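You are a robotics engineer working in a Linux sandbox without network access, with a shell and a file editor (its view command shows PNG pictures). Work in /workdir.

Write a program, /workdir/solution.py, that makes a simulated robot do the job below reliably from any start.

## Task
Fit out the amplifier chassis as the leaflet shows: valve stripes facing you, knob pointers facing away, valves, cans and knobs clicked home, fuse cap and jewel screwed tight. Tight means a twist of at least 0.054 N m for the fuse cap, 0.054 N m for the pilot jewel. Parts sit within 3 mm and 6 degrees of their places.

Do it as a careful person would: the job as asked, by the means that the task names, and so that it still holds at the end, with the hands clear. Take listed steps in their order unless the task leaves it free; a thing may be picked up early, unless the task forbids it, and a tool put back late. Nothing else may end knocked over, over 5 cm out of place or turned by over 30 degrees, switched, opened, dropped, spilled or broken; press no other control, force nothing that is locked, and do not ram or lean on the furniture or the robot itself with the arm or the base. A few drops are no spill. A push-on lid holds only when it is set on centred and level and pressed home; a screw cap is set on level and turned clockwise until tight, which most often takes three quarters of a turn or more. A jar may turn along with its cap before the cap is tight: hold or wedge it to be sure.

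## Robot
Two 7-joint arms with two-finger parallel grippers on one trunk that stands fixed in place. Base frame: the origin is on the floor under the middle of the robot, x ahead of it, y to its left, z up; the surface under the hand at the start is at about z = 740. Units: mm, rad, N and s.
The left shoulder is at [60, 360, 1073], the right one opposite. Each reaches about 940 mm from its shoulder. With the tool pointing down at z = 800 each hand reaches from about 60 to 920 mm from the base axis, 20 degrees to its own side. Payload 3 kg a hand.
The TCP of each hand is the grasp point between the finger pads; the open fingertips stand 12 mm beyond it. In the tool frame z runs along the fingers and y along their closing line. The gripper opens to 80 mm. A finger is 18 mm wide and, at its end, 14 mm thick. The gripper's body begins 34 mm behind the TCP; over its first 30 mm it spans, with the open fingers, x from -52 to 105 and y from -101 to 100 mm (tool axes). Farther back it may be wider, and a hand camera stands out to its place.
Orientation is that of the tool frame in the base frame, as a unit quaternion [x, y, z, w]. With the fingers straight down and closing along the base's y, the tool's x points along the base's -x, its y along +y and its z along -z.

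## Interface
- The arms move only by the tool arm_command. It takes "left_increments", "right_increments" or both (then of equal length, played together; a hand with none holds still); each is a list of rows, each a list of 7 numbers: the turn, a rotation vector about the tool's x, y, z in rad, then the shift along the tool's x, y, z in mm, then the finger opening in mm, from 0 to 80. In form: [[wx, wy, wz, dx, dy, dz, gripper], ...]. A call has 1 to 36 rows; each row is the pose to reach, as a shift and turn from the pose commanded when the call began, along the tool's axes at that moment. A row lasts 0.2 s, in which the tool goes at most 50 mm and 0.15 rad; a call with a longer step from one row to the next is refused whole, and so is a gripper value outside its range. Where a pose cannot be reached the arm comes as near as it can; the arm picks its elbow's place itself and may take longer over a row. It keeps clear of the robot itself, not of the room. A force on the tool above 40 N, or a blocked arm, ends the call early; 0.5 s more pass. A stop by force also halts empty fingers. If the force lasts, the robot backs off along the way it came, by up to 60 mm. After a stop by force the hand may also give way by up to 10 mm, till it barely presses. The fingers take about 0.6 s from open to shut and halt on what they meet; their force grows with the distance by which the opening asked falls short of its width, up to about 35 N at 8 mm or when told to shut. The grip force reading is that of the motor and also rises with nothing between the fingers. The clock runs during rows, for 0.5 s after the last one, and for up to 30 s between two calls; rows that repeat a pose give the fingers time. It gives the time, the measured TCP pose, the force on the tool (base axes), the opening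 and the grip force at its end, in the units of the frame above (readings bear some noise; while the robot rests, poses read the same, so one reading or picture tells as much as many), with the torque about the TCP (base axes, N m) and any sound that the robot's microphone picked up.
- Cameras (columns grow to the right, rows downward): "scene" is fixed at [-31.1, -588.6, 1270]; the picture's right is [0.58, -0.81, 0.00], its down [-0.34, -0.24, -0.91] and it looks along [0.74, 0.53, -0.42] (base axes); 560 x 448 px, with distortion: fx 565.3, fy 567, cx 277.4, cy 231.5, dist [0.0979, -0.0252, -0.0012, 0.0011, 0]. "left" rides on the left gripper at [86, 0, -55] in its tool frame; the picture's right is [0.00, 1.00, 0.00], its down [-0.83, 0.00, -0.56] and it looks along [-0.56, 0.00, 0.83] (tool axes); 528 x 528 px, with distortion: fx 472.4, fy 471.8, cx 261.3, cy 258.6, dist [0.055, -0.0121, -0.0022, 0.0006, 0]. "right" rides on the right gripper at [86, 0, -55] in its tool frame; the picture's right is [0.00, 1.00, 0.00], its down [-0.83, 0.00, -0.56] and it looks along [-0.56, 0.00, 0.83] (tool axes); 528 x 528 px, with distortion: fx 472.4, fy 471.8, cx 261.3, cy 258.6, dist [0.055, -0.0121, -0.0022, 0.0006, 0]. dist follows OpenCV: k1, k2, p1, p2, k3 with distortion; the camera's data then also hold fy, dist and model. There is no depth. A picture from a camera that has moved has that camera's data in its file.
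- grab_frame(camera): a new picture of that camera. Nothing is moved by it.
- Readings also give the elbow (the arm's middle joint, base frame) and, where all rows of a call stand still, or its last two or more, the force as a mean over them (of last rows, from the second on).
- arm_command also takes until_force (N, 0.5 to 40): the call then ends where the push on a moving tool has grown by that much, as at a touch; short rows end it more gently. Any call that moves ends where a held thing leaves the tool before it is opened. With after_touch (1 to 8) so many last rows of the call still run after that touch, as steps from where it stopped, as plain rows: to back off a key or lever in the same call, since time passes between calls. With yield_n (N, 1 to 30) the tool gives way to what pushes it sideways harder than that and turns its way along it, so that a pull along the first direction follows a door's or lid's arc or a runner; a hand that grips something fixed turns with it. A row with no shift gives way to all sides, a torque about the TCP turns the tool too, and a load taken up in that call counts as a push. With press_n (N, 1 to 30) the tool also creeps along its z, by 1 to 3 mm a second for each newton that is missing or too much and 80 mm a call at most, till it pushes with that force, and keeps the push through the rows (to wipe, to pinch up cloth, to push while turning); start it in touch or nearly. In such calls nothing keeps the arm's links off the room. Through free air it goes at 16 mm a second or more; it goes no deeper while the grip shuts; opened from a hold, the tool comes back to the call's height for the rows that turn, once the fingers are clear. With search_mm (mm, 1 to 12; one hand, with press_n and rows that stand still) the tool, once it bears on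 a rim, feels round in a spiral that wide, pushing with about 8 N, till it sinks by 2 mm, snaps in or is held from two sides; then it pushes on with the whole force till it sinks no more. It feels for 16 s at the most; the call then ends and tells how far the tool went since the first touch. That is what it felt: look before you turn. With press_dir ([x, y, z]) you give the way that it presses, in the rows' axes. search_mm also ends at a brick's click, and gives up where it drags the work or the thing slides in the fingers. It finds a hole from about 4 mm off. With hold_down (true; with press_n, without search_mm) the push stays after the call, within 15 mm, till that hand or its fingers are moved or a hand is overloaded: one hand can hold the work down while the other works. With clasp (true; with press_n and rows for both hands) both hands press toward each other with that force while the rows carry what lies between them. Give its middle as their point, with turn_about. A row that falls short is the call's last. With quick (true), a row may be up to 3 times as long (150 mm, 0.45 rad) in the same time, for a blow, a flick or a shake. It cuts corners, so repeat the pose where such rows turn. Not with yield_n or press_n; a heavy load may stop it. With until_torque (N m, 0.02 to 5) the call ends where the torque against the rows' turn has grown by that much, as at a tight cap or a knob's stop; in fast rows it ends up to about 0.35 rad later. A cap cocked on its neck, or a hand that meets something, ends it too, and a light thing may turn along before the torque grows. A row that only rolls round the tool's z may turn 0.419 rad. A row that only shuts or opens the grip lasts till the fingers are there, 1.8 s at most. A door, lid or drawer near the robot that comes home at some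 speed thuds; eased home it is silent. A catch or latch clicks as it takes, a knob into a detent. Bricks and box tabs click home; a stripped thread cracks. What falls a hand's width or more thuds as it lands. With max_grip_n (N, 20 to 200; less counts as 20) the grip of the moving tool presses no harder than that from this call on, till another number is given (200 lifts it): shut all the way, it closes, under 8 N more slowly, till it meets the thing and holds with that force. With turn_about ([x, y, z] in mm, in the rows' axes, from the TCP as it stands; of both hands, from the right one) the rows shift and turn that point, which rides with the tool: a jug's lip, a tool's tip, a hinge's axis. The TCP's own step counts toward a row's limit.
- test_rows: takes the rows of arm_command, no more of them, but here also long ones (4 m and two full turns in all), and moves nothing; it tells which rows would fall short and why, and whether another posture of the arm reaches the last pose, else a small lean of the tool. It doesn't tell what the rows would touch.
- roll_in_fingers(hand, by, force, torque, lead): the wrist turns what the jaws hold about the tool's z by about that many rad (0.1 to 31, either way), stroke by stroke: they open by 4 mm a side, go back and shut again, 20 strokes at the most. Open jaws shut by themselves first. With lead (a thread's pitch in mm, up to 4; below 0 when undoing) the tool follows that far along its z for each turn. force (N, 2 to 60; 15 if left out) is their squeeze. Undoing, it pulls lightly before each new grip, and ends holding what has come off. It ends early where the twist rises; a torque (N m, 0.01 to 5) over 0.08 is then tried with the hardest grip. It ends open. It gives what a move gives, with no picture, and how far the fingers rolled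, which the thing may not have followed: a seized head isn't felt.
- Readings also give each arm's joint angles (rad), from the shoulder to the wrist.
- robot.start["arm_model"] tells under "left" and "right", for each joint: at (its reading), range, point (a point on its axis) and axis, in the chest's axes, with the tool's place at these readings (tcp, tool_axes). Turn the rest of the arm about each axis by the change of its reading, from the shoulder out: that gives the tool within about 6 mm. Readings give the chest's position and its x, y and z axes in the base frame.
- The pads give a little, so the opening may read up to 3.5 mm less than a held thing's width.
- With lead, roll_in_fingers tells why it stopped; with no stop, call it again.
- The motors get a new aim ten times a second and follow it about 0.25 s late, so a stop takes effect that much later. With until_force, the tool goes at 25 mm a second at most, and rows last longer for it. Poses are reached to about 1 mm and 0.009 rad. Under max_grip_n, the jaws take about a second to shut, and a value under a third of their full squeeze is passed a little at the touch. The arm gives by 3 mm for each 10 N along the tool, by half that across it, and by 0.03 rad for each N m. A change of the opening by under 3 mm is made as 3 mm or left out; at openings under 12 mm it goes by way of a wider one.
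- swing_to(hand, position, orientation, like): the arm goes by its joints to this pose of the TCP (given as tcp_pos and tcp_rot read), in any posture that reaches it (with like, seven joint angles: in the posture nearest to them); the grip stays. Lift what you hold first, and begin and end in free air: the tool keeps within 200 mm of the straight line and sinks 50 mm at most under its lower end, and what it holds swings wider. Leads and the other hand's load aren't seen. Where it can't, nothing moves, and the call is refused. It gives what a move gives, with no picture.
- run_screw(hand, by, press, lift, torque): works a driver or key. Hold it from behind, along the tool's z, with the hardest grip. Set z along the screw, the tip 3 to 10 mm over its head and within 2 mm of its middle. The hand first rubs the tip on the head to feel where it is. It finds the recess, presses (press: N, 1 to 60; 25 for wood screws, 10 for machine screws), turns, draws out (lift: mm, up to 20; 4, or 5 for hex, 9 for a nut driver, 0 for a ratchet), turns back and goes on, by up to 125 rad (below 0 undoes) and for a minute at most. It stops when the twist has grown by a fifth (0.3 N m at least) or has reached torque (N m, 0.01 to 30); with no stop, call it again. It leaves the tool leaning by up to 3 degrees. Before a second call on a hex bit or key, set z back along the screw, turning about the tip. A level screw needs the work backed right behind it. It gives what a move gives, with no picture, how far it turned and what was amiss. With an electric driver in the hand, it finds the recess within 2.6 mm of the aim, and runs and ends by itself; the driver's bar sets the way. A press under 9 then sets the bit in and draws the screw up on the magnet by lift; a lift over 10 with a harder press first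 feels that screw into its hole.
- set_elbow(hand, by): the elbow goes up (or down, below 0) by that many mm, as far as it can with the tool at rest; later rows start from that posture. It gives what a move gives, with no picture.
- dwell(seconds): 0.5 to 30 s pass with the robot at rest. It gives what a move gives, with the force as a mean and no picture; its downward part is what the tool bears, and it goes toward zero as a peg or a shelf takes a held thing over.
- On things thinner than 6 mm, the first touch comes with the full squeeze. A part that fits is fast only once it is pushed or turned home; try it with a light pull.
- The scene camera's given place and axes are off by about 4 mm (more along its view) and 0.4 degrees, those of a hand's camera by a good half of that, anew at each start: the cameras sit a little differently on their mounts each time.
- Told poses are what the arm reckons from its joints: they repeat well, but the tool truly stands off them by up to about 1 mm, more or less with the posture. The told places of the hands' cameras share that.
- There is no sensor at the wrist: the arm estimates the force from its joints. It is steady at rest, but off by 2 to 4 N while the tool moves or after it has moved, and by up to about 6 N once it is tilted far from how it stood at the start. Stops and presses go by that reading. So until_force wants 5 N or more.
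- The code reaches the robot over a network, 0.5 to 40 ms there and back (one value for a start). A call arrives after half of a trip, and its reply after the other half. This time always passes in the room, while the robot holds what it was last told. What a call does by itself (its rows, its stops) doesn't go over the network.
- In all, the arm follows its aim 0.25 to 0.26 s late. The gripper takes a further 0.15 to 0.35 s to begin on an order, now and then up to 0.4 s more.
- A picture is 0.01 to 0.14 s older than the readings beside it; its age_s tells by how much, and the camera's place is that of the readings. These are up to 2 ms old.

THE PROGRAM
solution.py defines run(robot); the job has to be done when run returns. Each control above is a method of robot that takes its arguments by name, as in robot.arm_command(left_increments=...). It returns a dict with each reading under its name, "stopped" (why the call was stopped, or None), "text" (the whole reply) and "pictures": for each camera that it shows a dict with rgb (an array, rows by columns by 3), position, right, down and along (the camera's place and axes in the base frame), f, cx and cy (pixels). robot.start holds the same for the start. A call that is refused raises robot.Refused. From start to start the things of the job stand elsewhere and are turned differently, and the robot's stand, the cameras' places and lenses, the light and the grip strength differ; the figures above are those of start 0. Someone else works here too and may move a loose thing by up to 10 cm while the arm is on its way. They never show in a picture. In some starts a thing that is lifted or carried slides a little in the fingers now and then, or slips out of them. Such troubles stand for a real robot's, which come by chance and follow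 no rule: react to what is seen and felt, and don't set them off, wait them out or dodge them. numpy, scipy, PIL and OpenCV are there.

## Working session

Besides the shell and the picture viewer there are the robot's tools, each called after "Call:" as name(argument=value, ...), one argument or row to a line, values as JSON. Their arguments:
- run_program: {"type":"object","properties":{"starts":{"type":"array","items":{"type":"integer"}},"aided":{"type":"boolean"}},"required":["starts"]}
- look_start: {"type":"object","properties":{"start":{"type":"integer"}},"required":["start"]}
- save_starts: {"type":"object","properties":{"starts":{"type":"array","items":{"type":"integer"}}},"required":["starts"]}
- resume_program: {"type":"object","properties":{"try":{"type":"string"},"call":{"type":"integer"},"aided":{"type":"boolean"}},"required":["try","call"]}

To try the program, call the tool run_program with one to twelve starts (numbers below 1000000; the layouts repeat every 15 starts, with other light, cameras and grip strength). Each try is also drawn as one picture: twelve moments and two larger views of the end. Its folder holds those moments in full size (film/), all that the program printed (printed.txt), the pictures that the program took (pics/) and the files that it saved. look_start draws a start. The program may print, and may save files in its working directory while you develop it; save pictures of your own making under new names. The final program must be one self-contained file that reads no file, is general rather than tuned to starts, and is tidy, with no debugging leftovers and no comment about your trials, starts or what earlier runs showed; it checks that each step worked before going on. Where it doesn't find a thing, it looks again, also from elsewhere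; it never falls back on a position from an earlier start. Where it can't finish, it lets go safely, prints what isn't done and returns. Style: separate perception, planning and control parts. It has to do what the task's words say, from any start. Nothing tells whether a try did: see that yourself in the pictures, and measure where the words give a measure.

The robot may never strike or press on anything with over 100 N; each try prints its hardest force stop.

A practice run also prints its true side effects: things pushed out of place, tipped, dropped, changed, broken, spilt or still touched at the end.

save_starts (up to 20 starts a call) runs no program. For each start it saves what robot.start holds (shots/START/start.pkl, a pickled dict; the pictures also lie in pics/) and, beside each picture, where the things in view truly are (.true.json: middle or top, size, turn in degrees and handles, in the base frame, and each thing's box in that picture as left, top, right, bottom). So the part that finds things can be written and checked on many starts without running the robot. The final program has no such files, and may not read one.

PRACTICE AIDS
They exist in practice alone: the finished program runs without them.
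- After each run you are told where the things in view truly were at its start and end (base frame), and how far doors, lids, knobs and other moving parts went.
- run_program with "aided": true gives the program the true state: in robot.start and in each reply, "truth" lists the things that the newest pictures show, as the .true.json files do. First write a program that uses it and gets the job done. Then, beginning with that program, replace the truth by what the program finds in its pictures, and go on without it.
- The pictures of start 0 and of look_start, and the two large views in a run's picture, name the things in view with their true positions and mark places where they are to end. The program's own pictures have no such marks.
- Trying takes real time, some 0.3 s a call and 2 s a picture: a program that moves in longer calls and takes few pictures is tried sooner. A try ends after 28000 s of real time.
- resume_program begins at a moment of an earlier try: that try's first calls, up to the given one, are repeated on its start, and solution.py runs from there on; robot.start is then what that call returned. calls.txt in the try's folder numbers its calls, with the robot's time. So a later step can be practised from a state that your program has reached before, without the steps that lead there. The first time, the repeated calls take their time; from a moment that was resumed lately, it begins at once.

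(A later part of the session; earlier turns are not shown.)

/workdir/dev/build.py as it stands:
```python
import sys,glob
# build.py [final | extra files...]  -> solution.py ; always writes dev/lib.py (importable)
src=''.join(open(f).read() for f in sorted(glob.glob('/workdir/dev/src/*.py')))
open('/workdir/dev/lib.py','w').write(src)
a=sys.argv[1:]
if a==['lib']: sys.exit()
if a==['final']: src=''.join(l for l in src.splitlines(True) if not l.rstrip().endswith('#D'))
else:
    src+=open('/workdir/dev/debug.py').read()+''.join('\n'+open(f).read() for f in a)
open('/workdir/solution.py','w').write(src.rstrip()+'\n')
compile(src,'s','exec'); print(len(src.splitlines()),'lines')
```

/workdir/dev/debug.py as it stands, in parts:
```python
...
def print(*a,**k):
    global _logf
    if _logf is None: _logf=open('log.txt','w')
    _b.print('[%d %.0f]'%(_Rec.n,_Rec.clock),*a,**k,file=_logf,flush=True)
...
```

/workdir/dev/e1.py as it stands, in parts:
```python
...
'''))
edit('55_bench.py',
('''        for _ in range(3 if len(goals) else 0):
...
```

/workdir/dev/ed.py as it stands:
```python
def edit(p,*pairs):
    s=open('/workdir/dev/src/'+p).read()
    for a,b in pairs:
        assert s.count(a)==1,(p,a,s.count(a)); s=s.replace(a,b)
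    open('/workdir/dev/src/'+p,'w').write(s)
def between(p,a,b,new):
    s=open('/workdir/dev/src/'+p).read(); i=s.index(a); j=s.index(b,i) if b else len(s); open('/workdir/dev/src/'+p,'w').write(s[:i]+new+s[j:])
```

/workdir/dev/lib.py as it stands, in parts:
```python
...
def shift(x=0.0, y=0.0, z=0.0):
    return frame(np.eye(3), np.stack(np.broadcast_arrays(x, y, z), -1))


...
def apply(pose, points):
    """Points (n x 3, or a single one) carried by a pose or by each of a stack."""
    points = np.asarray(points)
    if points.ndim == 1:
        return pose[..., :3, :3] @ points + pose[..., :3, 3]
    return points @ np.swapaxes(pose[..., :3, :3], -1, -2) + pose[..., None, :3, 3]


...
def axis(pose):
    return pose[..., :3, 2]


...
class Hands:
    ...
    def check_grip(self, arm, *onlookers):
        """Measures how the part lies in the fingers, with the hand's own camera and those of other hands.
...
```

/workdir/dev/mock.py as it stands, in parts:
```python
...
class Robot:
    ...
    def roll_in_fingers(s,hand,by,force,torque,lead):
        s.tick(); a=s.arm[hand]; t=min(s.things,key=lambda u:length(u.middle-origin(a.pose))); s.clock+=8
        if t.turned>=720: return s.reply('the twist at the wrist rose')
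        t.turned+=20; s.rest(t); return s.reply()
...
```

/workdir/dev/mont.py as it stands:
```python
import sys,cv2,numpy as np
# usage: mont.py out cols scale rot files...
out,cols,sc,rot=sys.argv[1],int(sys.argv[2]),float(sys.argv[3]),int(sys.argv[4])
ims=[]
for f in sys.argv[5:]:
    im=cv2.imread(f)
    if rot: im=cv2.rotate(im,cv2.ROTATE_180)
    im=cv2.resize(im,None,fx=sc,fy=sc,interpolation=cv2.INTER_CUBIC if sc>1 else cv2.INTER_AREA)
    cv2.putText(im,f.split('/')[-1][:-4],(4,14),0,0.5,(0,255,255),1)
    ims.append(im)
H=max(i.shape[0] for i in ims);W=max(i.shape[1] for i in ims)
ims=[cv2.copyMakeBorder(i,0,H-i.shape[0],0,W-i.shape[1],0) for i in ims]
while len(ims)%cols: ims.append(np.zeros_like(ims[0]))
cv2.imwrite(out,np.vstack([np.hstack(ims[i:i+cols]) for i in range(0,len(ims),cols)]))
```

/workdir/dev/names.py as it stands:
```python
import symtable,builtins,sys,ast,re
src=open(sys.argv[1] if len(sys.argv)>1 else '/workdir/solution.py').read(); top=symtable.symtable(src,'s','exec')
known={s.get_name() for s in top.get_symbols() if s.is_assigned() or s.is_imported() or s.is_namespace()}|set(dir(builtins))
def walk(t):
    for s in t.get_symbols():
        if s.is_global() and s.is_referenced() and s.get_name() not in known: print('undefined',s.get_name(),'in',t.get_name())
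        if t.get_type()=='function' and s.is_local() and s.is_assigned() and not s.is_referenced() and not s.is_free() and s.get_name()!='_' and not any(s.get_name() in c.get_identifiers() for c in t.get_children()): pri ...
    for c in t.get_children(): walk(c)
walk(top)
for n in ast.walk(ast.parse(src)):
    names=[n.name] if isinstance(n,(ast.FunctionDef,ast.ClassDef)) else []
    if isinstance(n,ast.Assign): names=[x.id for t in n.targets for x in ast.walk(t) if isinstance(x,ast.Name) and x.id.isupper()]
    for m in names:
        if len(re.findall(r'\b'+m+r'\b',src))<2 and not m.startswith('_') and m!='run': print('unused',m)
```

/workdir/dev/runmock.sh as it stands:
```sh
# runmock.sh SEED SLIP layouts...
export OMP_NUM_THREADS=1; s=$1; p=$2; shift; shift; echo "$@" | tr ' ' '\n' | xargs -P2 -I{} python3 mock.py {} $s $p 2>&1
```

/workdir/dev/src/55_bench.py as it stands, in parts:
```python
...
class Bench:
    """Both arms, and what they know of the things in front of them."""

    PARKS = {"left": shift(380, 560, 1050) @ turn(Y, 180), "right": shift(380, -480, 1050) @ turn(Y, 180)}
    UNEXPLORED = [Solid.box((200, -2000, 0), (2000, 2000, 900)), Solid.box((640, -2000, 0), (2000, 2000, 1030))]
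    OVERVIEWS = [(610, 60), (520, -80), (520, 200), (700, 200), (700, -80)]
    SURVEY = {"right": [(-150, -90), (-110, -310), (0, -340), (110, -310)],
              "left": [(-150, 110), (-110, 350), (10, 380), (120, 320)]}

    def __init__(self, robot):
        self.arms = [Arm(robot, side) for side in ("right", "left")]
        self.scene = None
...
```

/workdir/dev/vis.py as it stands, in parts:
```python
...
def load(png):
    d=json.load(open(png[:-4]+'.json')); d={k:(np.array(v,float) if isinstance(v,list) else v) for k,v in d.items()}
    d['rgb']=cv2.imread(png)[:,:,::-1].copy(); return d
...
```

```bash
cd /workdir/dev && cat src/34_find.py; sleep 300; cat ../tmp/m.txt
```

```text
# =============================================================================
# Perception: finding loose parts
# =============================================================================

# Middles and spreads of tones, measured from the tone of the mat.
COLOURS = {
    "mat": ((-0.1, 0.0, 0.0), (0.6, 0.045, 0.05)),
    "wood": ((0.25, 0.38, 0.19), (0.45, 0.05, 0.06)),
    "floor": ((-0.7, 0.39, 0.05), (0.6, 0.055, 0.1)),
    "grey": ((0.1, 0.215, -0.09), (0.9, 0.05, 0.09)),
    "orange": ((0.2, 0.53, 0.68), (0.4, 0.07, 0.17)),
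    "red": ((-0.2, 1.3, 0.03), (0.5, 0.3, 0.17)),
}


def measure_mat_tone(views):
    """The tone that one camera gives to the mat."""
    points = np.stack(grid(np.arange(-165, 150, 6), np.arange(-375, 376, 6), [MAT_LEVEL]), -1)
    tones = np.concatenate([lookup(view.tones, view.project(points[view.shows(points, CHASSIS)])) for view in views])
    green = tones[tones[:, 1] < np.percentile(tones[:, 1], 20) + 0.08]
    return np.median(green, 0)


class Colours:
    """How strongly each pixel of a view speaks for (1) or against (-1) each colour of a part."""

    def __init__(self, view):
        self.view = view
        tones = view.tones - view.mat_tone.astype(np.float32)
        on_mat = length(tones[..., 1:]) < 0.05
        if on_mat.mean() > 0.03:
            tones[..., 0] -= np.clip(np.percentile(tones[on_mat, 0], 60), -0.4, 0.4)
        likely = {name: np.exp(-0.5 * np.sum(((tones - np.float32(middle)) / np.float32(spread)) ** 2, 2))
                  for name, (middle, spread) in COLOURS.items()}
        self.mat, self.wood = likely["mat"], likely["wood"] + likely["floor"]
        self.open = cv2.copyMakeBorder((~view.covered_by(view.hands, 4))[2:-2, 2:-2].astype(np.float32), 2, 2, 2, 2, cv2.BORDER_CONSTANT)
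        plain = view.covered_by([LEAFLET, *STANDS, *view.fixed], 2)
        self.known = plain | (self.open == 0)
        found = {name: likely[name] / (likely[name] + self.mat + self.wood + 0.02) for name in ("grey", "orange", "red")}
        found["dark"] = found["grey"] * np.clip((0.3 - tones[..., 0]) / 0.3, 0, 1)
        found["bright"] = found["grey"] * np.clip((tones[..., 0] - 0.0) / 0.35, 0, 1)
        pixel_area = (length(view.eye - MAT_LEVEL * Z - view.eye * [1, 1, 0]) / axis(view.pose)[2] / view.focal[0]) ** 2
        for name in ("orange", "red"):
            labels = ndimage.label(blur(found[name], 2.0) > 0.4)[0]
            found[name][(np.bincount(labels.ravel())[labels] * pixel_area > 1800) & (labels > 0)] = 0
        self.evidence = {}
        for name, share in found.items():
            evidence = blur(2 * share - 1, 1.2)
            self.evidence[name] = self.open * np.where(plain & (name not in ("orange", "red")), np.minimum(evidence, 0), evidence)

    def explain(self, solids):
        """Pixels of a part that has been recognised speak for no other."""
        covered = self.view.covered_by(solids, 1)
        self.known |= self.view.covered_by(solids, 4)
        for evidence in self.evidence.values():
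            evidence[covered] = np.minimum(evidence[covered], -0.2)


def silhouette(kind, poses, eye):
    """Patches of points on and just round a part, for a stack of poses: (colour, points, weights)."""
    along, sight = axis(poses), unit(eye - apply(poses, kind.middle))
    side = unit(np.cross(along, sight) + 1e-6)
    front = np.cross(side, along)
    cosine, sine = np.sum(along * sight, 1)[:, None], np.sum(front * sight, 1)[:, None]
    facing, margin = np.where(cosine > 0, 1.0, -1.0), 2.5
    sky = 0.5 * np.arctan2(side[:, 2:], front[:, 2:] + 0.1)    # shiny flanks that face down mirror the ground

    def points(heights, across, forward):
        heights, across, forward = np.broadcast_arrays(heights, across, forward + 0 * sine)
        return (origin(poses)[:, None] + heights[..., None] * along[:, None] + across[..., None] * side[:, None]
                + forward[..., None] * front[:, None])

    patches, arc = [], np.radians([-42, -14, 14, 42])
    for radius, low, high, colour, outer, weight in kind.paint:
        stations = np.linspace(low + 2, high - 2, int((high - low) / 14) + 2)
        area = 50 * outer * (0.3 + 0.7 * sine)
        heights, angles = grid(stations, arc)
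        patches.append((colour, points(heights, radius * np.sin(angles + sky), radius * np.cos(angles + sky)), weight * area))
        heights, signs = grid(stations, [-1, 1])
        patches.append((colour, points(heights, signs * (outer + margin), 0.0), -0.45 * area))
    for sign, band in ((1, max(kind.paint, key=lambda b: b[2])), (-1, min(kind.paint, key=lambda b: b[1]))):
        radius, low, high, colour, outer, weight = band
        end, disc = (high if sign > 0 else low), circle(0.7 * radius, np.arange(30, 360, 60))
        patches.append((colour, points(end, disc[:, 0], disc[:, 1]), (60 if sign > 0 and kind is not CAN else 20) * outer * weight * np.maximum(sign * cosine, 0)))
        beyond, reach = (kind.length if sign > 0 else 0) + sign * margin * sine, outer + margin * abs(cosine)
        rim = points(beyond, reach * np.sin(1.3 * arc), -sign * facing * reach * np.cos(1.3 * arc))
        patches.append((colour, rim, -14 * outer + 0 * sine))
    return patches


def colour_score(kind, poses, colours):
    """How well the colours of the views agree with each pose (-1 to 1), and how many views show it."""
    total, seen = np.zeros(len(poses)), np.zeros(len(poses))
    for colour in colours:
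        view = colour.view
        near = np.all(abs(view.project(apply(poses, kind.middle)) - view.centre) < view.centre + 20, 1)
        if not near.any():
            continue
        agree = shown = whole = 0
        for name, points, weight in silhouette(kind, poses[near], view.eye):
            pixels, weight = view.project(points), weight[:, 0]
            agree = agree + weight * lookup(colour.evidence[name], pixels).mean(1)
            shown = shown + abs(weight) * lookup(colour.open, pixels).mean(1)
            whole = whole + abs(weight)
        clear = ~np.any([solid.blocks(view.eye, apply(poses[near], kind.middle) + 8 * Z) for solid in CHASSIS], 0)
        total[near] += clear * agree / whole
        seen[near] += clear * shown / whole
    return total / (seen + 0.25), seen


def support_gaps(kind, poses):
    """How far each half of a part floats above (or sinks into) what it could lie on."""
    gaps = np.min([solid.distance(kind.lowest_line(poses)) for solid in SUPPORTS], 0)
    upper = kind.profile[:, 1] > kind.length / 2
    return np.stack([gaps[..., ~upper].min(-1), gaps[..., upper].min(-1)], -1)


def set_on_ground(kind, poses):
    points = kind.lowest_line(poses)
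    return shift(z=(ground_level(points) - points[..., 2]).max(-1)) @ poses


def colour_peaks(kind, colours, most):
    """Places where the views show a patch of the colour of a part's first band."""
    radius, low, high, name = kind.paint[0][:4]
    found = []
    for colour in colours:
        under = shift(*(colour.view.eye + axis(colour.view.pose) * (MAT_LEVEL - colour.view.eye[2]) / axis(colour.view.pose)[2]))
        patch, _, points = colour.view.plan_view(colour.evidence[name], shift(z=radius) @ under, 260, 2.0)
        size = min(radius, high - low) / 2.0
        inner = blur(patch, 0.5 * size)
        merit = inner - 0.5 * blur(patch, 1.5 * size)
        crest = sum(merit == cv2.dilate(merit, np.ones(window)) for window in ((1, 5), (5, 1)))
        peaks = (crest >= (1 if high - low > 30 or name == "dark" else 2)) & (inner > 0.0)
        peaks &= (points[..., 0] > TABLE_EDGE - 50) & (points[..., 0] < 300) & (abs(points[..., 1]) < 600)
        rays = points[peaks] - colour.view.eye
        level = ground_level(points[peaks]) + radius
        found += list(zip(merit[peaks], colour.view.eye + rays * ((level - colour.view.eye[2]) / rays[:, 2])[:, None]))
    left, places = np.reshape([place for _, place in sorted(found, key=lambda peak: -peak[0])], (-1, 3)), []
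    while len(left) and len(places) < most:
        places.append(left[0])
        left = left[length(left - left[0]) > 9]
    return np.reshape(places, (-1, 3))


def first_guesses(kind, colours):
    """Poses of a part lying, leaning or standing at the peaks of its colour."""
    places = colour_peaks(kind, colours, 120 if kind in (POWER, CAN) else 40)
    small = kind.family == "small"
    headings, tilts = grid(np.arange(0, 360, 30 if small else 15), (90, 42) if small else (90, 77, 103))
    if kind.family != "valve":
        headings, tilts = np.r_[headings, 0], np.r_[tilts, 0]
    turned = turn(Z, headings) @ turn(Y, tilts) @ shift(z=-np.mean(kind.paint[0][1:3]))
    poses = set_on_ground(kind, (shift(*places.T)[:, None] @ turned).reshape(-1, 4, 4))
    return poses


def holder_poses(kind):
    holders = {"valve": RINGS, "fuse": [FUSE_STAND]}.get(kind.family, [])
    return np.reshape([shift(x, y, MAT_LEVEL + (kind is not FUSE)) for x, y in holders], (-1, 4, 4))


def distinct(kind, poses, scores, most, apart):
    """Indices of the best poses whose ends lie some way apart."""
    ends, chosen = apply(poses, np.array([0 * Z, kind.length * Z])), []
    for i in np.argsort(-scores):
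        if not chosen or length(ends[chosen] - ends[i]).max(1).min() > apart:
            chosen.append(i)
            if len(chosen) == most:
                break
    return chosen


def stands(poses):
    return axis(poses)[..., 2] > 0.995


def unsteadiness(kind, poses):
    """0 for a part that rests by itself, 1 if something unknown would have to prop it, more off the table."""
    propped = np.tanh(np.maximum(support_gaps(kind, poses).max(-1) - 1, 0) / 3) * ~stands(poses)
    return propped + np.clip((TABLE_EDGE - kind.length / 5 - apply(poses, kind.middle)[..., 0]) / 3, 0, 9)


def climb(kind, poses, colours):
    """Moves each pose, on the ground, to where the colours agree best with it."""
    along, across, swing, tip = grid(*[(0, -1, 1)] * 4)
    lever = np.degrees(2 / max(kind.length, 1.5 * kind.width))
    for size in (5, 3.5, 2.5, 1.5, 1):
        centred = frame_along(Z, axis(poses), apply(poses, kind.middle))[:, None]
        lying = ~stands(poses)[:, None]
        moves = shift(size * along, size * across) @ turn(Z, size * lever * swing) @ turn(Y, size * lever * tip * lying)
        moved = set_on_ground(kind, centred @ moves @ inverse(centred) @ poses[:, None])
        scores = colour_score(kind, moved.reshape(-1, 4, 4), colours)[0].reshape(len(poses), -1)
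        scores -= 0.12 * unsteadiness(kind, moved)
        poses = moved[np.arange(len(poses)), scores.argmax(1)]
    return poses, scores.max(1)


def resting(kind, pose):
    """A prior: the part stays near a pose, and most likely touches what it lies on."""
    if stands(pose):
        return near_to(pose, kind, np.array([6.0, 6.0, 0.1]), 1.5 if kind.family == "valve" else 0.1)
    loose = near_to(pose, kind, np.array([6.0, 6.0, 4.0]), 12.0)
    return lambda poses: np.c_[loose(poses), 5 * np.tanh(support_gaps(kind, poses) / 2.5)]


def upended(kind, pose):
    return pose @ shift(z=kind.length) @ FLIP


@dataclass(eq=False)
class Sighting:
    kind: Kind
    pose: np.ndarray
    colour: float
    edges: float
    seen: float

    @property
    def score(self):
        usual = stands(self.pose) == (self.kind is not CAN)
        return 0.5 * self.colour + self.edges + 0.05 * usual - 0.06 * unsteadiness(self.kind, self.pose)


def best_views(views, point, most):
    views = [view for view in views if view.shows(point[None])[0]]
    return sorted(views, key=lambda view: length(view.eye - point))[:most]


def settle(kind, pose, colours):
    """Fits a part's edges, starting from a pose, and rates the result."""
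    views = best_views([colour.view for colour in colours], apply(pose, kind.middle) + 8 * Z, 3)
    shifts = np.linspace(-1, 1, 15) * np.clip(kind.length / 9, 4, 8)
    swings = [0] if stands(pose) else np.linspace(-1, 1, 9) * np.clip(600 / kind.length, 7, 20)
    about = frame_along(Z, axis(pose), apply(pose, kind.middle))
    pose = search_edges(kind, pose, views, about, (shifts, shifts, [0], [0], [0], swings))
    pose, edges = fit_edges(kind, pose, views, resting(kind, pose))
    colour, seen = colour_score(kind, pose[None], colours)
    return Sighting(kind, pose, colour[0], edges, seen[0])


def sight_kind(kind, colours, expected, count):
    """Candidates for the parts of one kind, starting also from the poses where some are expected."""
    poses = [] if kind is FUSE else first_guesses(kind, colours)
    if len(poses):
        scores = colour_score(kind, poses, colours)[0] - 0.08 * unsteadiness(kind, poses)
        poses = poses[distinct(kind, poses, scores, 6 * count + 8, 12)]
        poses, scores = climb(kind, poses, colours)
        poses = [poses[i] for i in distinct(kind, poses, scores, 3 * count + 3, 8) if scores[i] > 0.12]
    poses = [*poses, *expected]
    if kind in (POWER, CAN):
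        poses = [*poses, *[upended(kind, pose) for pose in poses]]
    if kind.family == "small":
        poses = [*poses, *[set_on_ground(kind, shift(*apply(pose, kind.middle))) for pose in poses if not stands(pose)]]
    held = holder_poses(kind)
    held = held[colour_score(kind, held, colours)[0] > -0.1] if len(held) else held
    return [settle(kind, pose, colours) for pose in [*poses, *held]]


def overlap(a, b):
    """How deep two parts would reach into each other."""
    spine = apply(a.pose, np.linspace(0.15, 0.85, 7)[:, None] * Z * a.kind.length)
    return a.kind.width / 2 - min(solid.at(b.pose).distance(spine).min() for solid in b.kind.body)


def find_parts(colours, counts, expected, thorough):
    """The best sightings that do not share their room, no more of each kind than there are.

    Large and plain ones are taken first.  A faint one counts where a part was expected, or in a thorough search."""
    def credible(sighting, floor):
        middle = apply(sighting.pose, sighting.kind.middle)
        awaited = any(part.kind is sighting.kind and length(part.middle - middle) < 15 for part in expected)
        return sighting.score > floor and (thorough or awaited or sighting.score > 0.66)

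    chosen = []
    for kinds, floor in (([RECTIFIER, PREAMP, POWER, CAN], 0.52), ([JEWEL, KNOB, CAP], 0.52), (KINDS, 0.33)):
        wanted = counts if thorough or floor > 0.5 else {kind: sum(part.kind is kind for part in expected) for kind in kinds}
        missing = {kind: wanted[kind] - sum(c.kind is kind for c in chosen) for kind in kinds}
        sightings = [sighting for kind, count in missing.items() if count > 0
                     for sighting in sight_kind(kind, colours, [p.pose for p in expected if p.kind is kind], count)]
        ALL.extend(sightings)  #D
        for sighting in sorted(sightings, key=lambda s: -s.score):
            if (credible(sighting, floor) and missing[sighting.kind] > 0
                    and all(max(overlap(sighting, c), overlap(c, sighting)) < 11 for c in chosen)):
                chosen.append(sighting)
                missing[sighting.kind] -= 1
                for colour in colours:
                    colour.explain([solid.at(sighting.pose) for solid in sighting.kind.body])
    return chosen
ALL=[]  #D
1 3 seated 16/16 sim 1444 cpu 76 calls 830 pics 178 elbows 37 MB 161 {'collision': 3}
0 3 seated 16/16 sim 1378 cpu 82 calls 797 pics 174 elbows 28 MB 162 {'slide': 1}
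2 3 seated 16/16 sim 1359 cpu 74 calls 781 pics 166 elbows 31 MB 162 {'slide': 2}
3 3 seated 16/16 sim 1500 cpu 75 calls 910 pics 209 elbows 25 MB 162 {'slide': 3}
4 3 seated 16/16 sim 1552 cpu 99 calls 885 pics 193 elbows 48 MB 162 {'slide': 2, 'SLIP OUT': 1}
```

```bash
cd /workdir; sleep 330; cat tmp/m.txt; grep -h "collision" tmp/mock_*_3.txt | cut -c1-220
```

```text
1 3 seated 16/16 sim 1444 cpu 76 calls 830 pics 178 elbows 37 MB 161 {'collision': 3}
0 3 seated 16/16 sim 1378 cpu 82 calls 797 pics 174 elbows 28 MB 162 {'slide': 1}
2 3 seated 16/16 sim 1359 cpu 74 calls 781 pics 166 elbows 31 MB 162 {'slide': 2}
3 3 seated 16/16 sim 1500 cpu 75 calls 910 pics 209 elbows 25 MB 162 {'slide': 3}
4 3 seated 16/16 sim 1552 cpu 99 calls 885 pics 193 elbows 48 MB 162 {'slide': 2, 'SLIP OUT': 1}
5 3 seated 16/16 sim 1606 cpu 107 calls 906 pics 195 elbows 36 MB 162 {}
6 3 seated 16/16 sim 1743 cpu 92 calls 1009 pics 229 elbows 35 MB 162 {'slide': 4, 'SLIP OUT': 1}
8 3 seated 16/16 sim 1552 cpu 85 calls 908 pics 205 elbows 33 MB 162 {'slide': 2, 'SLIP OUT': 2, 'drop': 1}
9 3 seated 15/15 sim 2267 cpu 105 calls 1519 pics 463 elbows 86 MB 161 {'slide': 2, 'GAVE UP': 1}
[743 1287]    !! collision left -3.2 [-100.4 -320.3   32.8] [(-14, array([-116.2, -461.1,  314. ]))]
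[816 1422]    !! collision left -4.6 [ -99.9 -320.2   32.8] [(-14, array([-116.2, -461.1,  314. ]))]
[818 1427]    !! collision left -4.6 [-72.1 -18.9  41.9] [(-14, array([-116.2, -461.1,  314. ]))]
```

```bash
cd /workdir/dev && grep -n -B6 -A2 "collision" ../tmp/mock_1_3.txt | cut -c1-200 | head -50; grep -n "def clearance" -B2 -A28 src/10_geometry.py; cat ../tmp/m.txt | tail -3
```

```text
279-[734 1269] PICK ('left', 's13 p-12 r-15', np.float64(36.3), 'cost 1.6 effort 0.0')
280-[736 1273] elbow right rise 10 off [0.09, -0.0, -0.08, -0.0, -0.06, 0.0, 0.05] moved [0.0, 0.0]
281-[739 1281] elbow left rise 18 off [-0.03, 0.0, 0.04, -0.0, -0.04, 0.01, 0.02] moved [0.0, 0.0]
282-[740 1281] track agree 0.50 colour 0.30 moved [ 0.4 -0.4 -0.4]
283-[742 1284] descent short 0.0
284-[743 1286] take left pointer knob opening 21.3
285:[743 1287]    !! collision left -3.2 [-100.4 -320.3   32.8] [(-14, array([-116.2, -461.1,  314. ]))]
286-[745 1287] grip left 1 agree 0.50 moved [ 0.1  0.1 -0.2] 1.4 deg s13 p-11 r-15
287-[747 1293] grip left 1 agree 0.50 moved [ 0.2 -0.4 -0. ] 0.0 deg s13 p-11 r-15
--
313-[807 1404] PICK ('left', 's13 p0 r105', np.float64(36.3), 'cost 1.4 effort 0.0')
314-[809 1407] elbow right rise 8 off [0.08, -0.0, -0.08, -0.0, -0.05, 0.0, 0.04] moved [0.0, 0.0]
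315-[812 1416] elbow left rise 14 off [-0.04, 0.0, 0.07, -0.0, -0.08, 0.0, 0.03] moved [0.0, 0.0]
316-[813 1416] track agree 0.50 colour 0.30 moved [-0.3  0.3 -0.5]
317-[815 1419] descent short 0.0
318-[816 1420] take left pointer knob opening 21.3
319:[816 1422]    !! collision left -4.6 [ -99.9 -320.2   32.8] [(-14, array([-116.2, -461.1,  314. ]))]
320-[818 1422] grip left 1 agree 0.50 moved [ 0.1  0.1 -0.1] 1.6 deg s13 p2 r105
321:[818 1427]    !! collision left -4.6 [-72.1 -18.9  41.9] [(-14, array([-116.2, -461.1,  314. ]))]
322-[820 1427] grip left 1 agree 0.50 moved [ 0.2  0.  -0.1] 0.0 deg s13 p2 r105
323-[823 1431] touch at 7.0 nudge (0, 0) [0. 0. 0.]
188-
189-
190:def clearance(poses, bunches, solids, reach=40.0):
191-    """For each pose, the least distance (up to reach) of the bunched points that it carries from the solids."""
192-    if len(poses) > 600:
193-        return np.concatenate([clearance(some, bunches, solids, reach) for some in np.array_split(poses, len(poses) // 300)])
194-    middles, points = bunches.mean(1), bunches.reshape(-1, 3).T.copy()
195-    radii, low, high = length(bunches - middles[:, None]).max(1), points.min(1), points.max(1)
196-    least = np.full(len(poses), float(reach))
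197-    for solid, near in nearby(solids, apply(poses, (low + high) / 2), abs(poses[:, :3, :3]) @ (high - low) / 2 + reach):
198-        rough = solid.distance(apply(poses[near], middles))
199-        pose, bunch = np.nonzero(rough - radii < np.minimum(least[near], (rough + radii).min(1))[:, None])
200-        if len(pose):
201-            np.minimum.at(least, near[pose], solid.distance(apply(poses[near[pose]], bunches[bunch])).min(1))
202-    return least
203-
6 3 seated 16/16 sim 1743 cpu 92 calls 1009 pics 229 elbows 35 MB 162 {'slide': 4, 'SLIP OUT': 1}
8 3 seated 16/16 sim 1552 cpu 85 calls 908 pics 205 elbows 33 MB 162 {'slide': 2, 'SLIP OUT': 2, 'drop': 1}
9 3 seated 15/15 sim 2267 cpu 105 calls 1519 pics 463 elbows 86 MB 161 {'slide': 2, 'GAVE UP': 1}
```

```bash
cd /workdir/dev && rm -f ../tmp/m.png; python3 mont.py ../tmp/m.png 3 0.8 0 ../runs/013_start103/film/*0[0]*.png ../shots/1/pics/*scene.png ../shots/5/pics/*scene.png ../shots/9/pics/*scene.png ../shots/12/pics/*scene.png 2>&1 | tail -2; ls ../runs/013_start103/film; python3 - <<'EOF'
import pickle,numpy as np
for st in range(12):
    C=pickle.load(open(f'/workdir/tmp/set{st}.pkl','rb'))['left']['C']; print(st,C[:3,3].round(),np.degrees(np.arctan2(C[1,0],C[0,0])).round(1))
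EOF
```

```text
00_0s.png
01_25s.png
02_49s.png
03_93s.png
04_119s.png
05_157s.png
06_197s.png
07_249s.png
08_308s.png
09_403s.png
10_500s.png
11_592s.png
0 [650.  25. 805.] 0.1
1 [504. -21. 806.] -1.0
2 [600.  76. 805.] 0.1
3 [549. 124. 805.] -0.2
4 [612.  36. 805.] -2.0
5 [549. 124. 805.] 0.3
6 [550.  25. 805.] 0.2
7 [600.  76. 804.] 0.1
8 [649.  75. 806.] 0.1
9 [550. 175. 805.] -0.1
10 [551. 137. 804.] -0.8
11 [650.  75. 806.] 0.0
```

View /workdir/runs/013_start103/film.png

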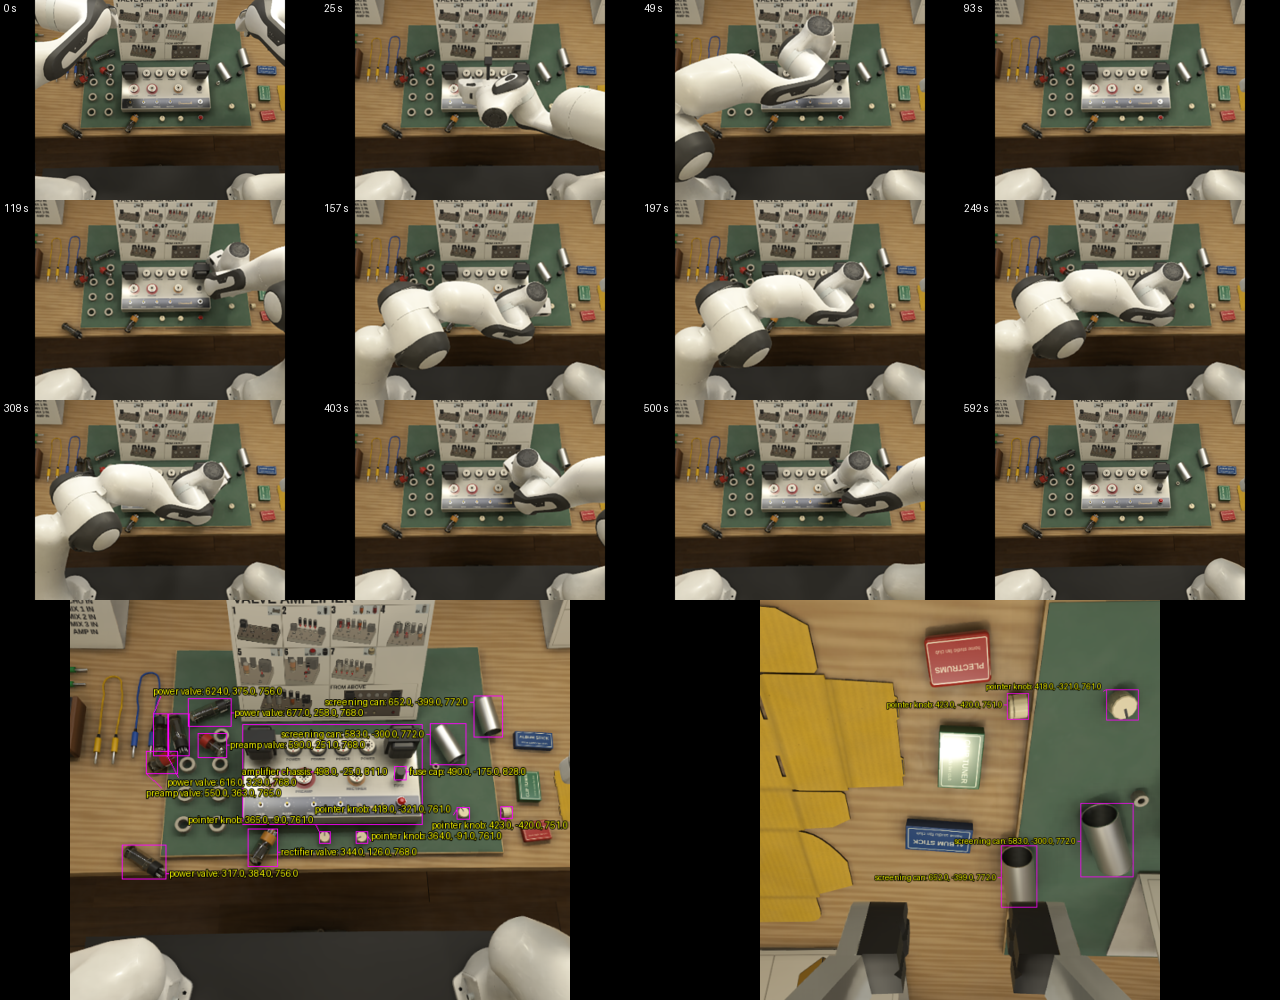

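```bash
cd /workdir/dev && cat ../tmp/m.txt | tail -3; PYTHONPATH=. python3 - <<'EOF'
from ed import *
edit('55_bench.py',('shift(380, 560, 1050)','shift(340, 680, 1050)'),('shift(380, -480, 1050)','shift(340, -660, 1050)'))
EOF
sleep 120; cat ../tmp/m.txt | tail -3; pgrep -f mock.py
```

```text
6 3 seated 16/16 sim 1743 cpu 92 calls 1009 pics 229 elbows 35 MB 162 {'slide': 4, 'SLIP OUT': 1}
8 3 seated 16/16 sim 1552 cpu 85 calls 908 pics 205 elbows 33 MB 162 {'slide': 2, 'SLIP OUT': 2, 'drop': 1}
9 3 seated 15/15 sim 2267 cpu 105 calls 1519 pics 463 elbows 86 MB 161 {'slide': 2, 'GAVE UP': 1}
8 3 seated 16/16 sim 1552 cpu 85 calls 908 pics 205 elbows 33 MB 162 {'slide': 2, 'SLIP OUT': 2, 'drop': 1}
9 3 seated 15/15 sim 2267 cpu 105 calls 1519 pics 463 elbows 86 MB 161 {'slide': 2, 'GAVE UP': 1}
10 3 seated 16/16 sim 1583 cpu 131 calls 892 pics 202 elbows 20 MB 161 {'slide': 3}
19678
19710
19892
```

```bash
cd /workdir/dev && ps aux | grep mock.py | head; tail -25 ../tmp/mock_7_3.txt | cut -c1-200; grep -c . ../tmp/mock_7_3.txt; grep "=====" ../tmp/mock_7_3.txt
```

```text
agent    19678  0.0  0.0   3660  2412 ?        S    13:03   0:00 xargs -P2 -I{} python3 mock.py {} 3 0.05
agent    19911  0.0  0.0   4320  2648 ?        S    13:18   0:00 grep mock.py
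[345 834] PICK None
[345 834] DRAG None
[345 834] power valve at (62, -84): the power valve cannot be got at
[349 862] PICK None
[349 862] DRAG None
[349 862] power valve at (62, -84): the power valve cannot be got at
[353 888] PICK None
[353 888] DRAG None
[353 888] power valve at (62, -84): the power valve cannot be got at
[357 915] PICK None
[357 915] DRAG None
[357 915] power valve at (62, -84): the power valve cannot be got at
[361 944] PICK None
[361 944] DRAG None
[361 944] power valve at (62, -84): the power valve cannot be got at
[365 971] PICK None
[365 971] DRAG None
[365 971] power valve at (62, -84): the power valve cannot be got at
[369 1001] PICK None
[369 1001] DRAG None
[369 1001] power valve at (62, -84): the power valve cannot be got at
[373 1030] PICK None
[373 1030] DRAG None
[373 1030] power valve at (62, -84): the power valve cannot be got at
[377 1051] PICK None
167
[48 70] ===== power valve at (62, 84)
[84 136] ===== power valve at (62, 28)
[124 203] ===== power valve at (62, -28)
[172 289] ===== power valve at (62, -84)
```

```bash
cd /workdir/dev && kill 19710; grep -v "elbow\|grip \|pressing" ../tmp/mock_7_3.txt | sed -n '30,75p' | cut -c1-200; python3 - <<'EOF'
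import pickle,numpy as np
from lib import *
np.set_printoptions(precision=2,suppress=True)
for n,p,*_ in pickle.load(open('/workdir/tmp/det7.pkl','rb')): print(n,apply(p,Z*40).round(),axis(p))
EOF
```

```text
[157 266] take left power valve opening 31.799999999999997
[167 282] touch at 6.9 nudge (0, 0) [0. 0. 0.]
[169 286] pressed 0 to -0.1 ['heard: snap'] [0. 0. 0.]
[172 289] SEATED power valve at (62, -28) agree 0.50 off [-0.2 -0.4 -0.2] tilt 0.0 yaw 0.6
[172 289] ===== power valve at (62, -84)
[176 304] PICK ('right', 's94 p-75 r105', np.float64(46.8), 'cost 4.7 effort 2.1')
[180 313] track agree 0.50 colour 0.30 moved [-0.  -0.2 -0.4]
[182 316] descent short 0.0
[183 317] take right power valve opening 31.799999999999997
[183 319]    !! SLIP OUT power valve [-131.2   45.7  -12. ]
[183 319]    !! drop power valve -9.019089669932754
[184 319] power valve at (62, -84): the power valve left the right hand
[208 357] PICK ('left', 's94 p75 r-74', np.float64(41.8), 'cost 5.5 effort 2.1')
[211 362] track agree 0.50 colour 0.30 moved [-0.1 -0.3  0.2]
[213 365] descent short 0.0
[214 367] take left power valve opening 31.799999999999997
[216 368] visits ['s24 p90 r90', 's24 p90 r135', 's24 p135 r45']
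[226 387] take right power valve opening 31.799999999999997
[232 396] visits ['s87 p0 r-38', 's87 p0 r38', 's87 p0 r90']
[241 409] take left power valve opening 31.799999999999997
[246 419]    !! SLIP OUT power valve [-110.4  -25.1   68.1]
[246 419]    !! drop power valve -103.17170479183913
[247 419] power valve at (62, -84): the power valve left the left hand
[273 453] PICK None
[273 453] DRAG None
[273 453] power valve at (62, -84): the power valve cannot be got at
[277 471] PICK None
[277 471] DRAG None
[277 471] power valve at (62, -84): the power valve cannot be got at
[281 490] PICK None
[281 490] DRAG None
[281 490] power valve at (62, -84): the power valve cannot be got at
[285 511] PICK None
[285 511] DRAG None
[285 511] power valve at (62, -84): the power valve cannot be got at
[289 532] PICK None
[289 532] DRAG None
[289 532] power valve at (62, -84): the power valve cannot be got at
[293 555] PICK None
[293 555] DRAG None
[293 555] power valve at (62, -84): the power valve cannot be got at
[297 576] PICK None
[297 576] DRAG None
[297 576] power valve at (62, -84): the power valve cannot be got at
[301 596] PICK None
[301 596] DRAG None
screening can [ 191. -276.  -32.] [ 0.97  0.25 -0.  ]
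screening can [ -43. -258.  -33.] [-0.94  0.33  0.01]
rectifier valve [-68. 270. -36.] [ 0.05  1.   -0.01]
power valve [ 97. 317. -36.] [ 0.68  0.74 -0.01]
power valve [-140.  193.  -37.] [-0.83 -0.55  0.01]
preamp valve [ 78. 226. -37.] [ 0.99 -0.15 -0.04]
power valve [145. 243. -37.] [0.46 0.89 0.01]
preamp valve [ -1. 446. -49.] [ 0.9  -0.43 -0.04]
power valve [-129.   53.  -36.] [-0.51 -0.86 -0.01]
fuse cap [ -53. -362.  -13.] [-0. -0.  1.]
pilot jewel [-158. -357.  -13.] [-0. -0.  1.]
pointer knob [  99. -279.  -41.] [0.76 0.65 0.02]
pointer knob [-149. -229.  -13.] [0. 0. 1.]
pointer knob [  33. -304.  -43.] [ 0.45  0.89 -0.03]
pointer knob [ 162. -383.  -53.] [0.97 0.24 0.01]
mains fuse [  31. -244.  -13.] [ 0. -0.  1.]
```

```bash
cd /workdir && grep -B7 -A3 "left the .* hand" runs/012_start*/log.txt runs/011_start*/log.txt runs/013_start*/log.txt | grep -v "mine" | cut -c6-250 | head -70
```

```text
012_start101/log.txt-[544 1218] ===== preamp valve at (-10, 60)
012_start101/log.txt-[566 1269] PICK ('left', 's18 p-90 r20', np.float64(40.64), 'cost 6.9 effort 1.8')
012_start101/log.txt-[569 1281] track agree 0.61 colour 0.51 moved [-0.5  0.1  0.1]
012_start101/log.txt-[573 1287] descent short 0.7
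012_start101/log.txt-[574 1289] take left preamp valve opening 30.5
012_start101/log.txt-[575 1291]    >> arm_command ['stopped in row 6 (left hand): the held thing left the tool; the commanded pose is now the measured one']
012_start101/log.txt:[575 1291] preamp valve at (-10, 60): the preamp valve left the left hand
012_start101/log.txt-[597 1345] PICK ('left', 's31 p-90 r-136', np.float64(45.64), 'cost 4.0 effort 1.1')
012_start101/log.txt-[600 1358] track agree 0.57 colour 0.34 moved [ 0.2 -0.6  0.1]

011_start9/log.txt-[841 1414] ===== preamp valve at (-10, 60)
011_start9/log.txt-[845 1428] PICK ('left', 's31 p-105 r103', np.float64(46.0), 'cost 2.7 effort 1.1')
011_start9/log.txt-[848 1438] track agree 0.55 colour 0.57 moved [-0.8 -0.1 -1.1]
011_start9/log.txt-[851 1442] descent short 0.9
011_start9/log.txt-[852 1443] take left preamp valve opening 30.6
011_start9/log.txt-[853 1445]    >> arm_command ['stopped in row 6 (left hand): the held thing left the tool; the commanded pose is now the measured one']
011_start9/log.txt:[853 1445] preamp valve at (-10, 60): the preamp valve left the left hand
011_start9/log.txt-[857 1455] PICK ('left', 's58 p-105 r-10', np.float64(41.0), 'cost 7.2 effort 2.1')
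011_start9/log.txt-[860 1464] track agree 0.60 colour 0.52 moved [ 0.3 -0.6 -0.7]
```

```bash
cd /workdir/dev && python3 build.py lib && python3 names.py; sleep 45; bash runmock.sh 3 0.05 1 3; tail -1 ../tmp/m.txt; python3 build.py; grep -n "^LIMIT" ../solution.py
```

```text
unused local half in fingers
unused local steps in fingers
unused local spots in response
unused local pins in find_chassis
unused local mount in misfit
unused local placed in misfit
unused local flank in measure
unused local middle in measure
unused local points in measure_mat_tone
unused local wanted in find_parts
unused local depth in update
unused local squarely in read_mark
unused local covered in update
unused local point in plan_looks
unused local elbow in link_solids
unused local tried in __init__
unused local free in free_drags
unused local t0 in raise_elbow
unused local distance in inspect
unused local about in check_grip
unused local cam in GRIP
unused local k in screw_home
3 3 seated 16/16 sim 1499 cpu 85 calls 865 pics 196 elbows 18 MB 162 {'slide': 5}
1 3 seated 15/16 sim 1455 cpu 94 calls 817 pics 177 elbows 34 MB 161 {'out of reach': 1, 'GAVE UP': 1}
11 3 seated 16/16 sim 1489 cpu 90 calls 855 pics 187 elbows 23 MB 162 {'slide': 1}
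2543 lines
2526:LIMIT=2800; ONLY=None
```

```bash
cd /workdir/dev && grep -v "elbow" ../tmp/mock_1_3.txt | grep -B14 -A8 "out of reach" | cut -c1-200;  tail -8 ../tmp/mock_1_3.txt | cut -c1-200
```

```text
[690 1180] grip right 1 agree 0.50 moved [-0.1 -0.1  0.2] 0.0 deg s13 p-3 r-0
[693 1184] touch at 6.7 nudge (0, 0) [0. 0. 0.]
[694 1187]    pressing [0. 0. 0.] [0.0, 0.0, 0.0]
[695 1188] pressed 0 to -0.3 ['heard: snap'] [0. 0. 0.]
[698 1192] SEATED pointer knob at (-72, 97) agree 0.50 off [-0.2  0.1 -0.3] tilt 0.0 yaw -0.2
[698 1192] ===== pointer knob at (-72, 39)
[705 1211] detour left
[712 1233] PICK ('left', 's13 p44 r24', np.float64(36.3), 'cost 6.3 effort 2.0')
[713 1235] pointer knob at (-72, 39): the left arm has no way to go
[719 1245] PICK ('left', 's15 p-62 r-154', np.float64(36.3), 'cost 6.4 effort 2.0')
[720 1246] detour left
[722 1254] pointer knob at (-72, 39): the left arm has no way to go
[727 1271] PICK ('left', 's14 p-52 r-155', np.float64(36.3), 'cost 7.5 effort 2.0')
[729 1273] pointer knob at (-72, 39): the left arm has no way to go
[734 1288]    !! out of reach left [-1.73, -0.85, 2.83, 1.67, -0.78, -0.03, -0.95]
[735 1288] travel short left [11. 33.] [-1.73, -0.85, 2.83, 1.67, -0.78, -0.03, -0.95]
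[735 1288] detour left
[740 1306] PICK ('left', 's12 p90 r25', np.float64(36.3), 'cost 7.5 effort 4.5')
[743 1308] track agree 0.50 colour 0.30 moved [-0.3  0.5  0.1]
[745 1311] descent short 0.0
[746 1312] take left pointer knob opening 21.3
[748 1314] grip left 1 agree 0.50 moved [0.1 0.  0.2] 1.4 deg s12 p91 r25
[751 1321] grip left 1 agree 0.50 moved [-0.  0. -0.] 0.5 deg s12 p91 r25
[817 1455] detour right
[817 1455] pointer knob at (-72, -19): the right arm has no way to go
[817 1455] detour right
[817 1455] pointer knob at (-72, -19): the right arm has no way to go
[817 1455]    !! GAVE UP pointer knob at (-72, -19)
[817 1455] detour right
[817 1455] the right arm has no way to go
[817 1455] Not done: pointer knob at (-72, -19)
```

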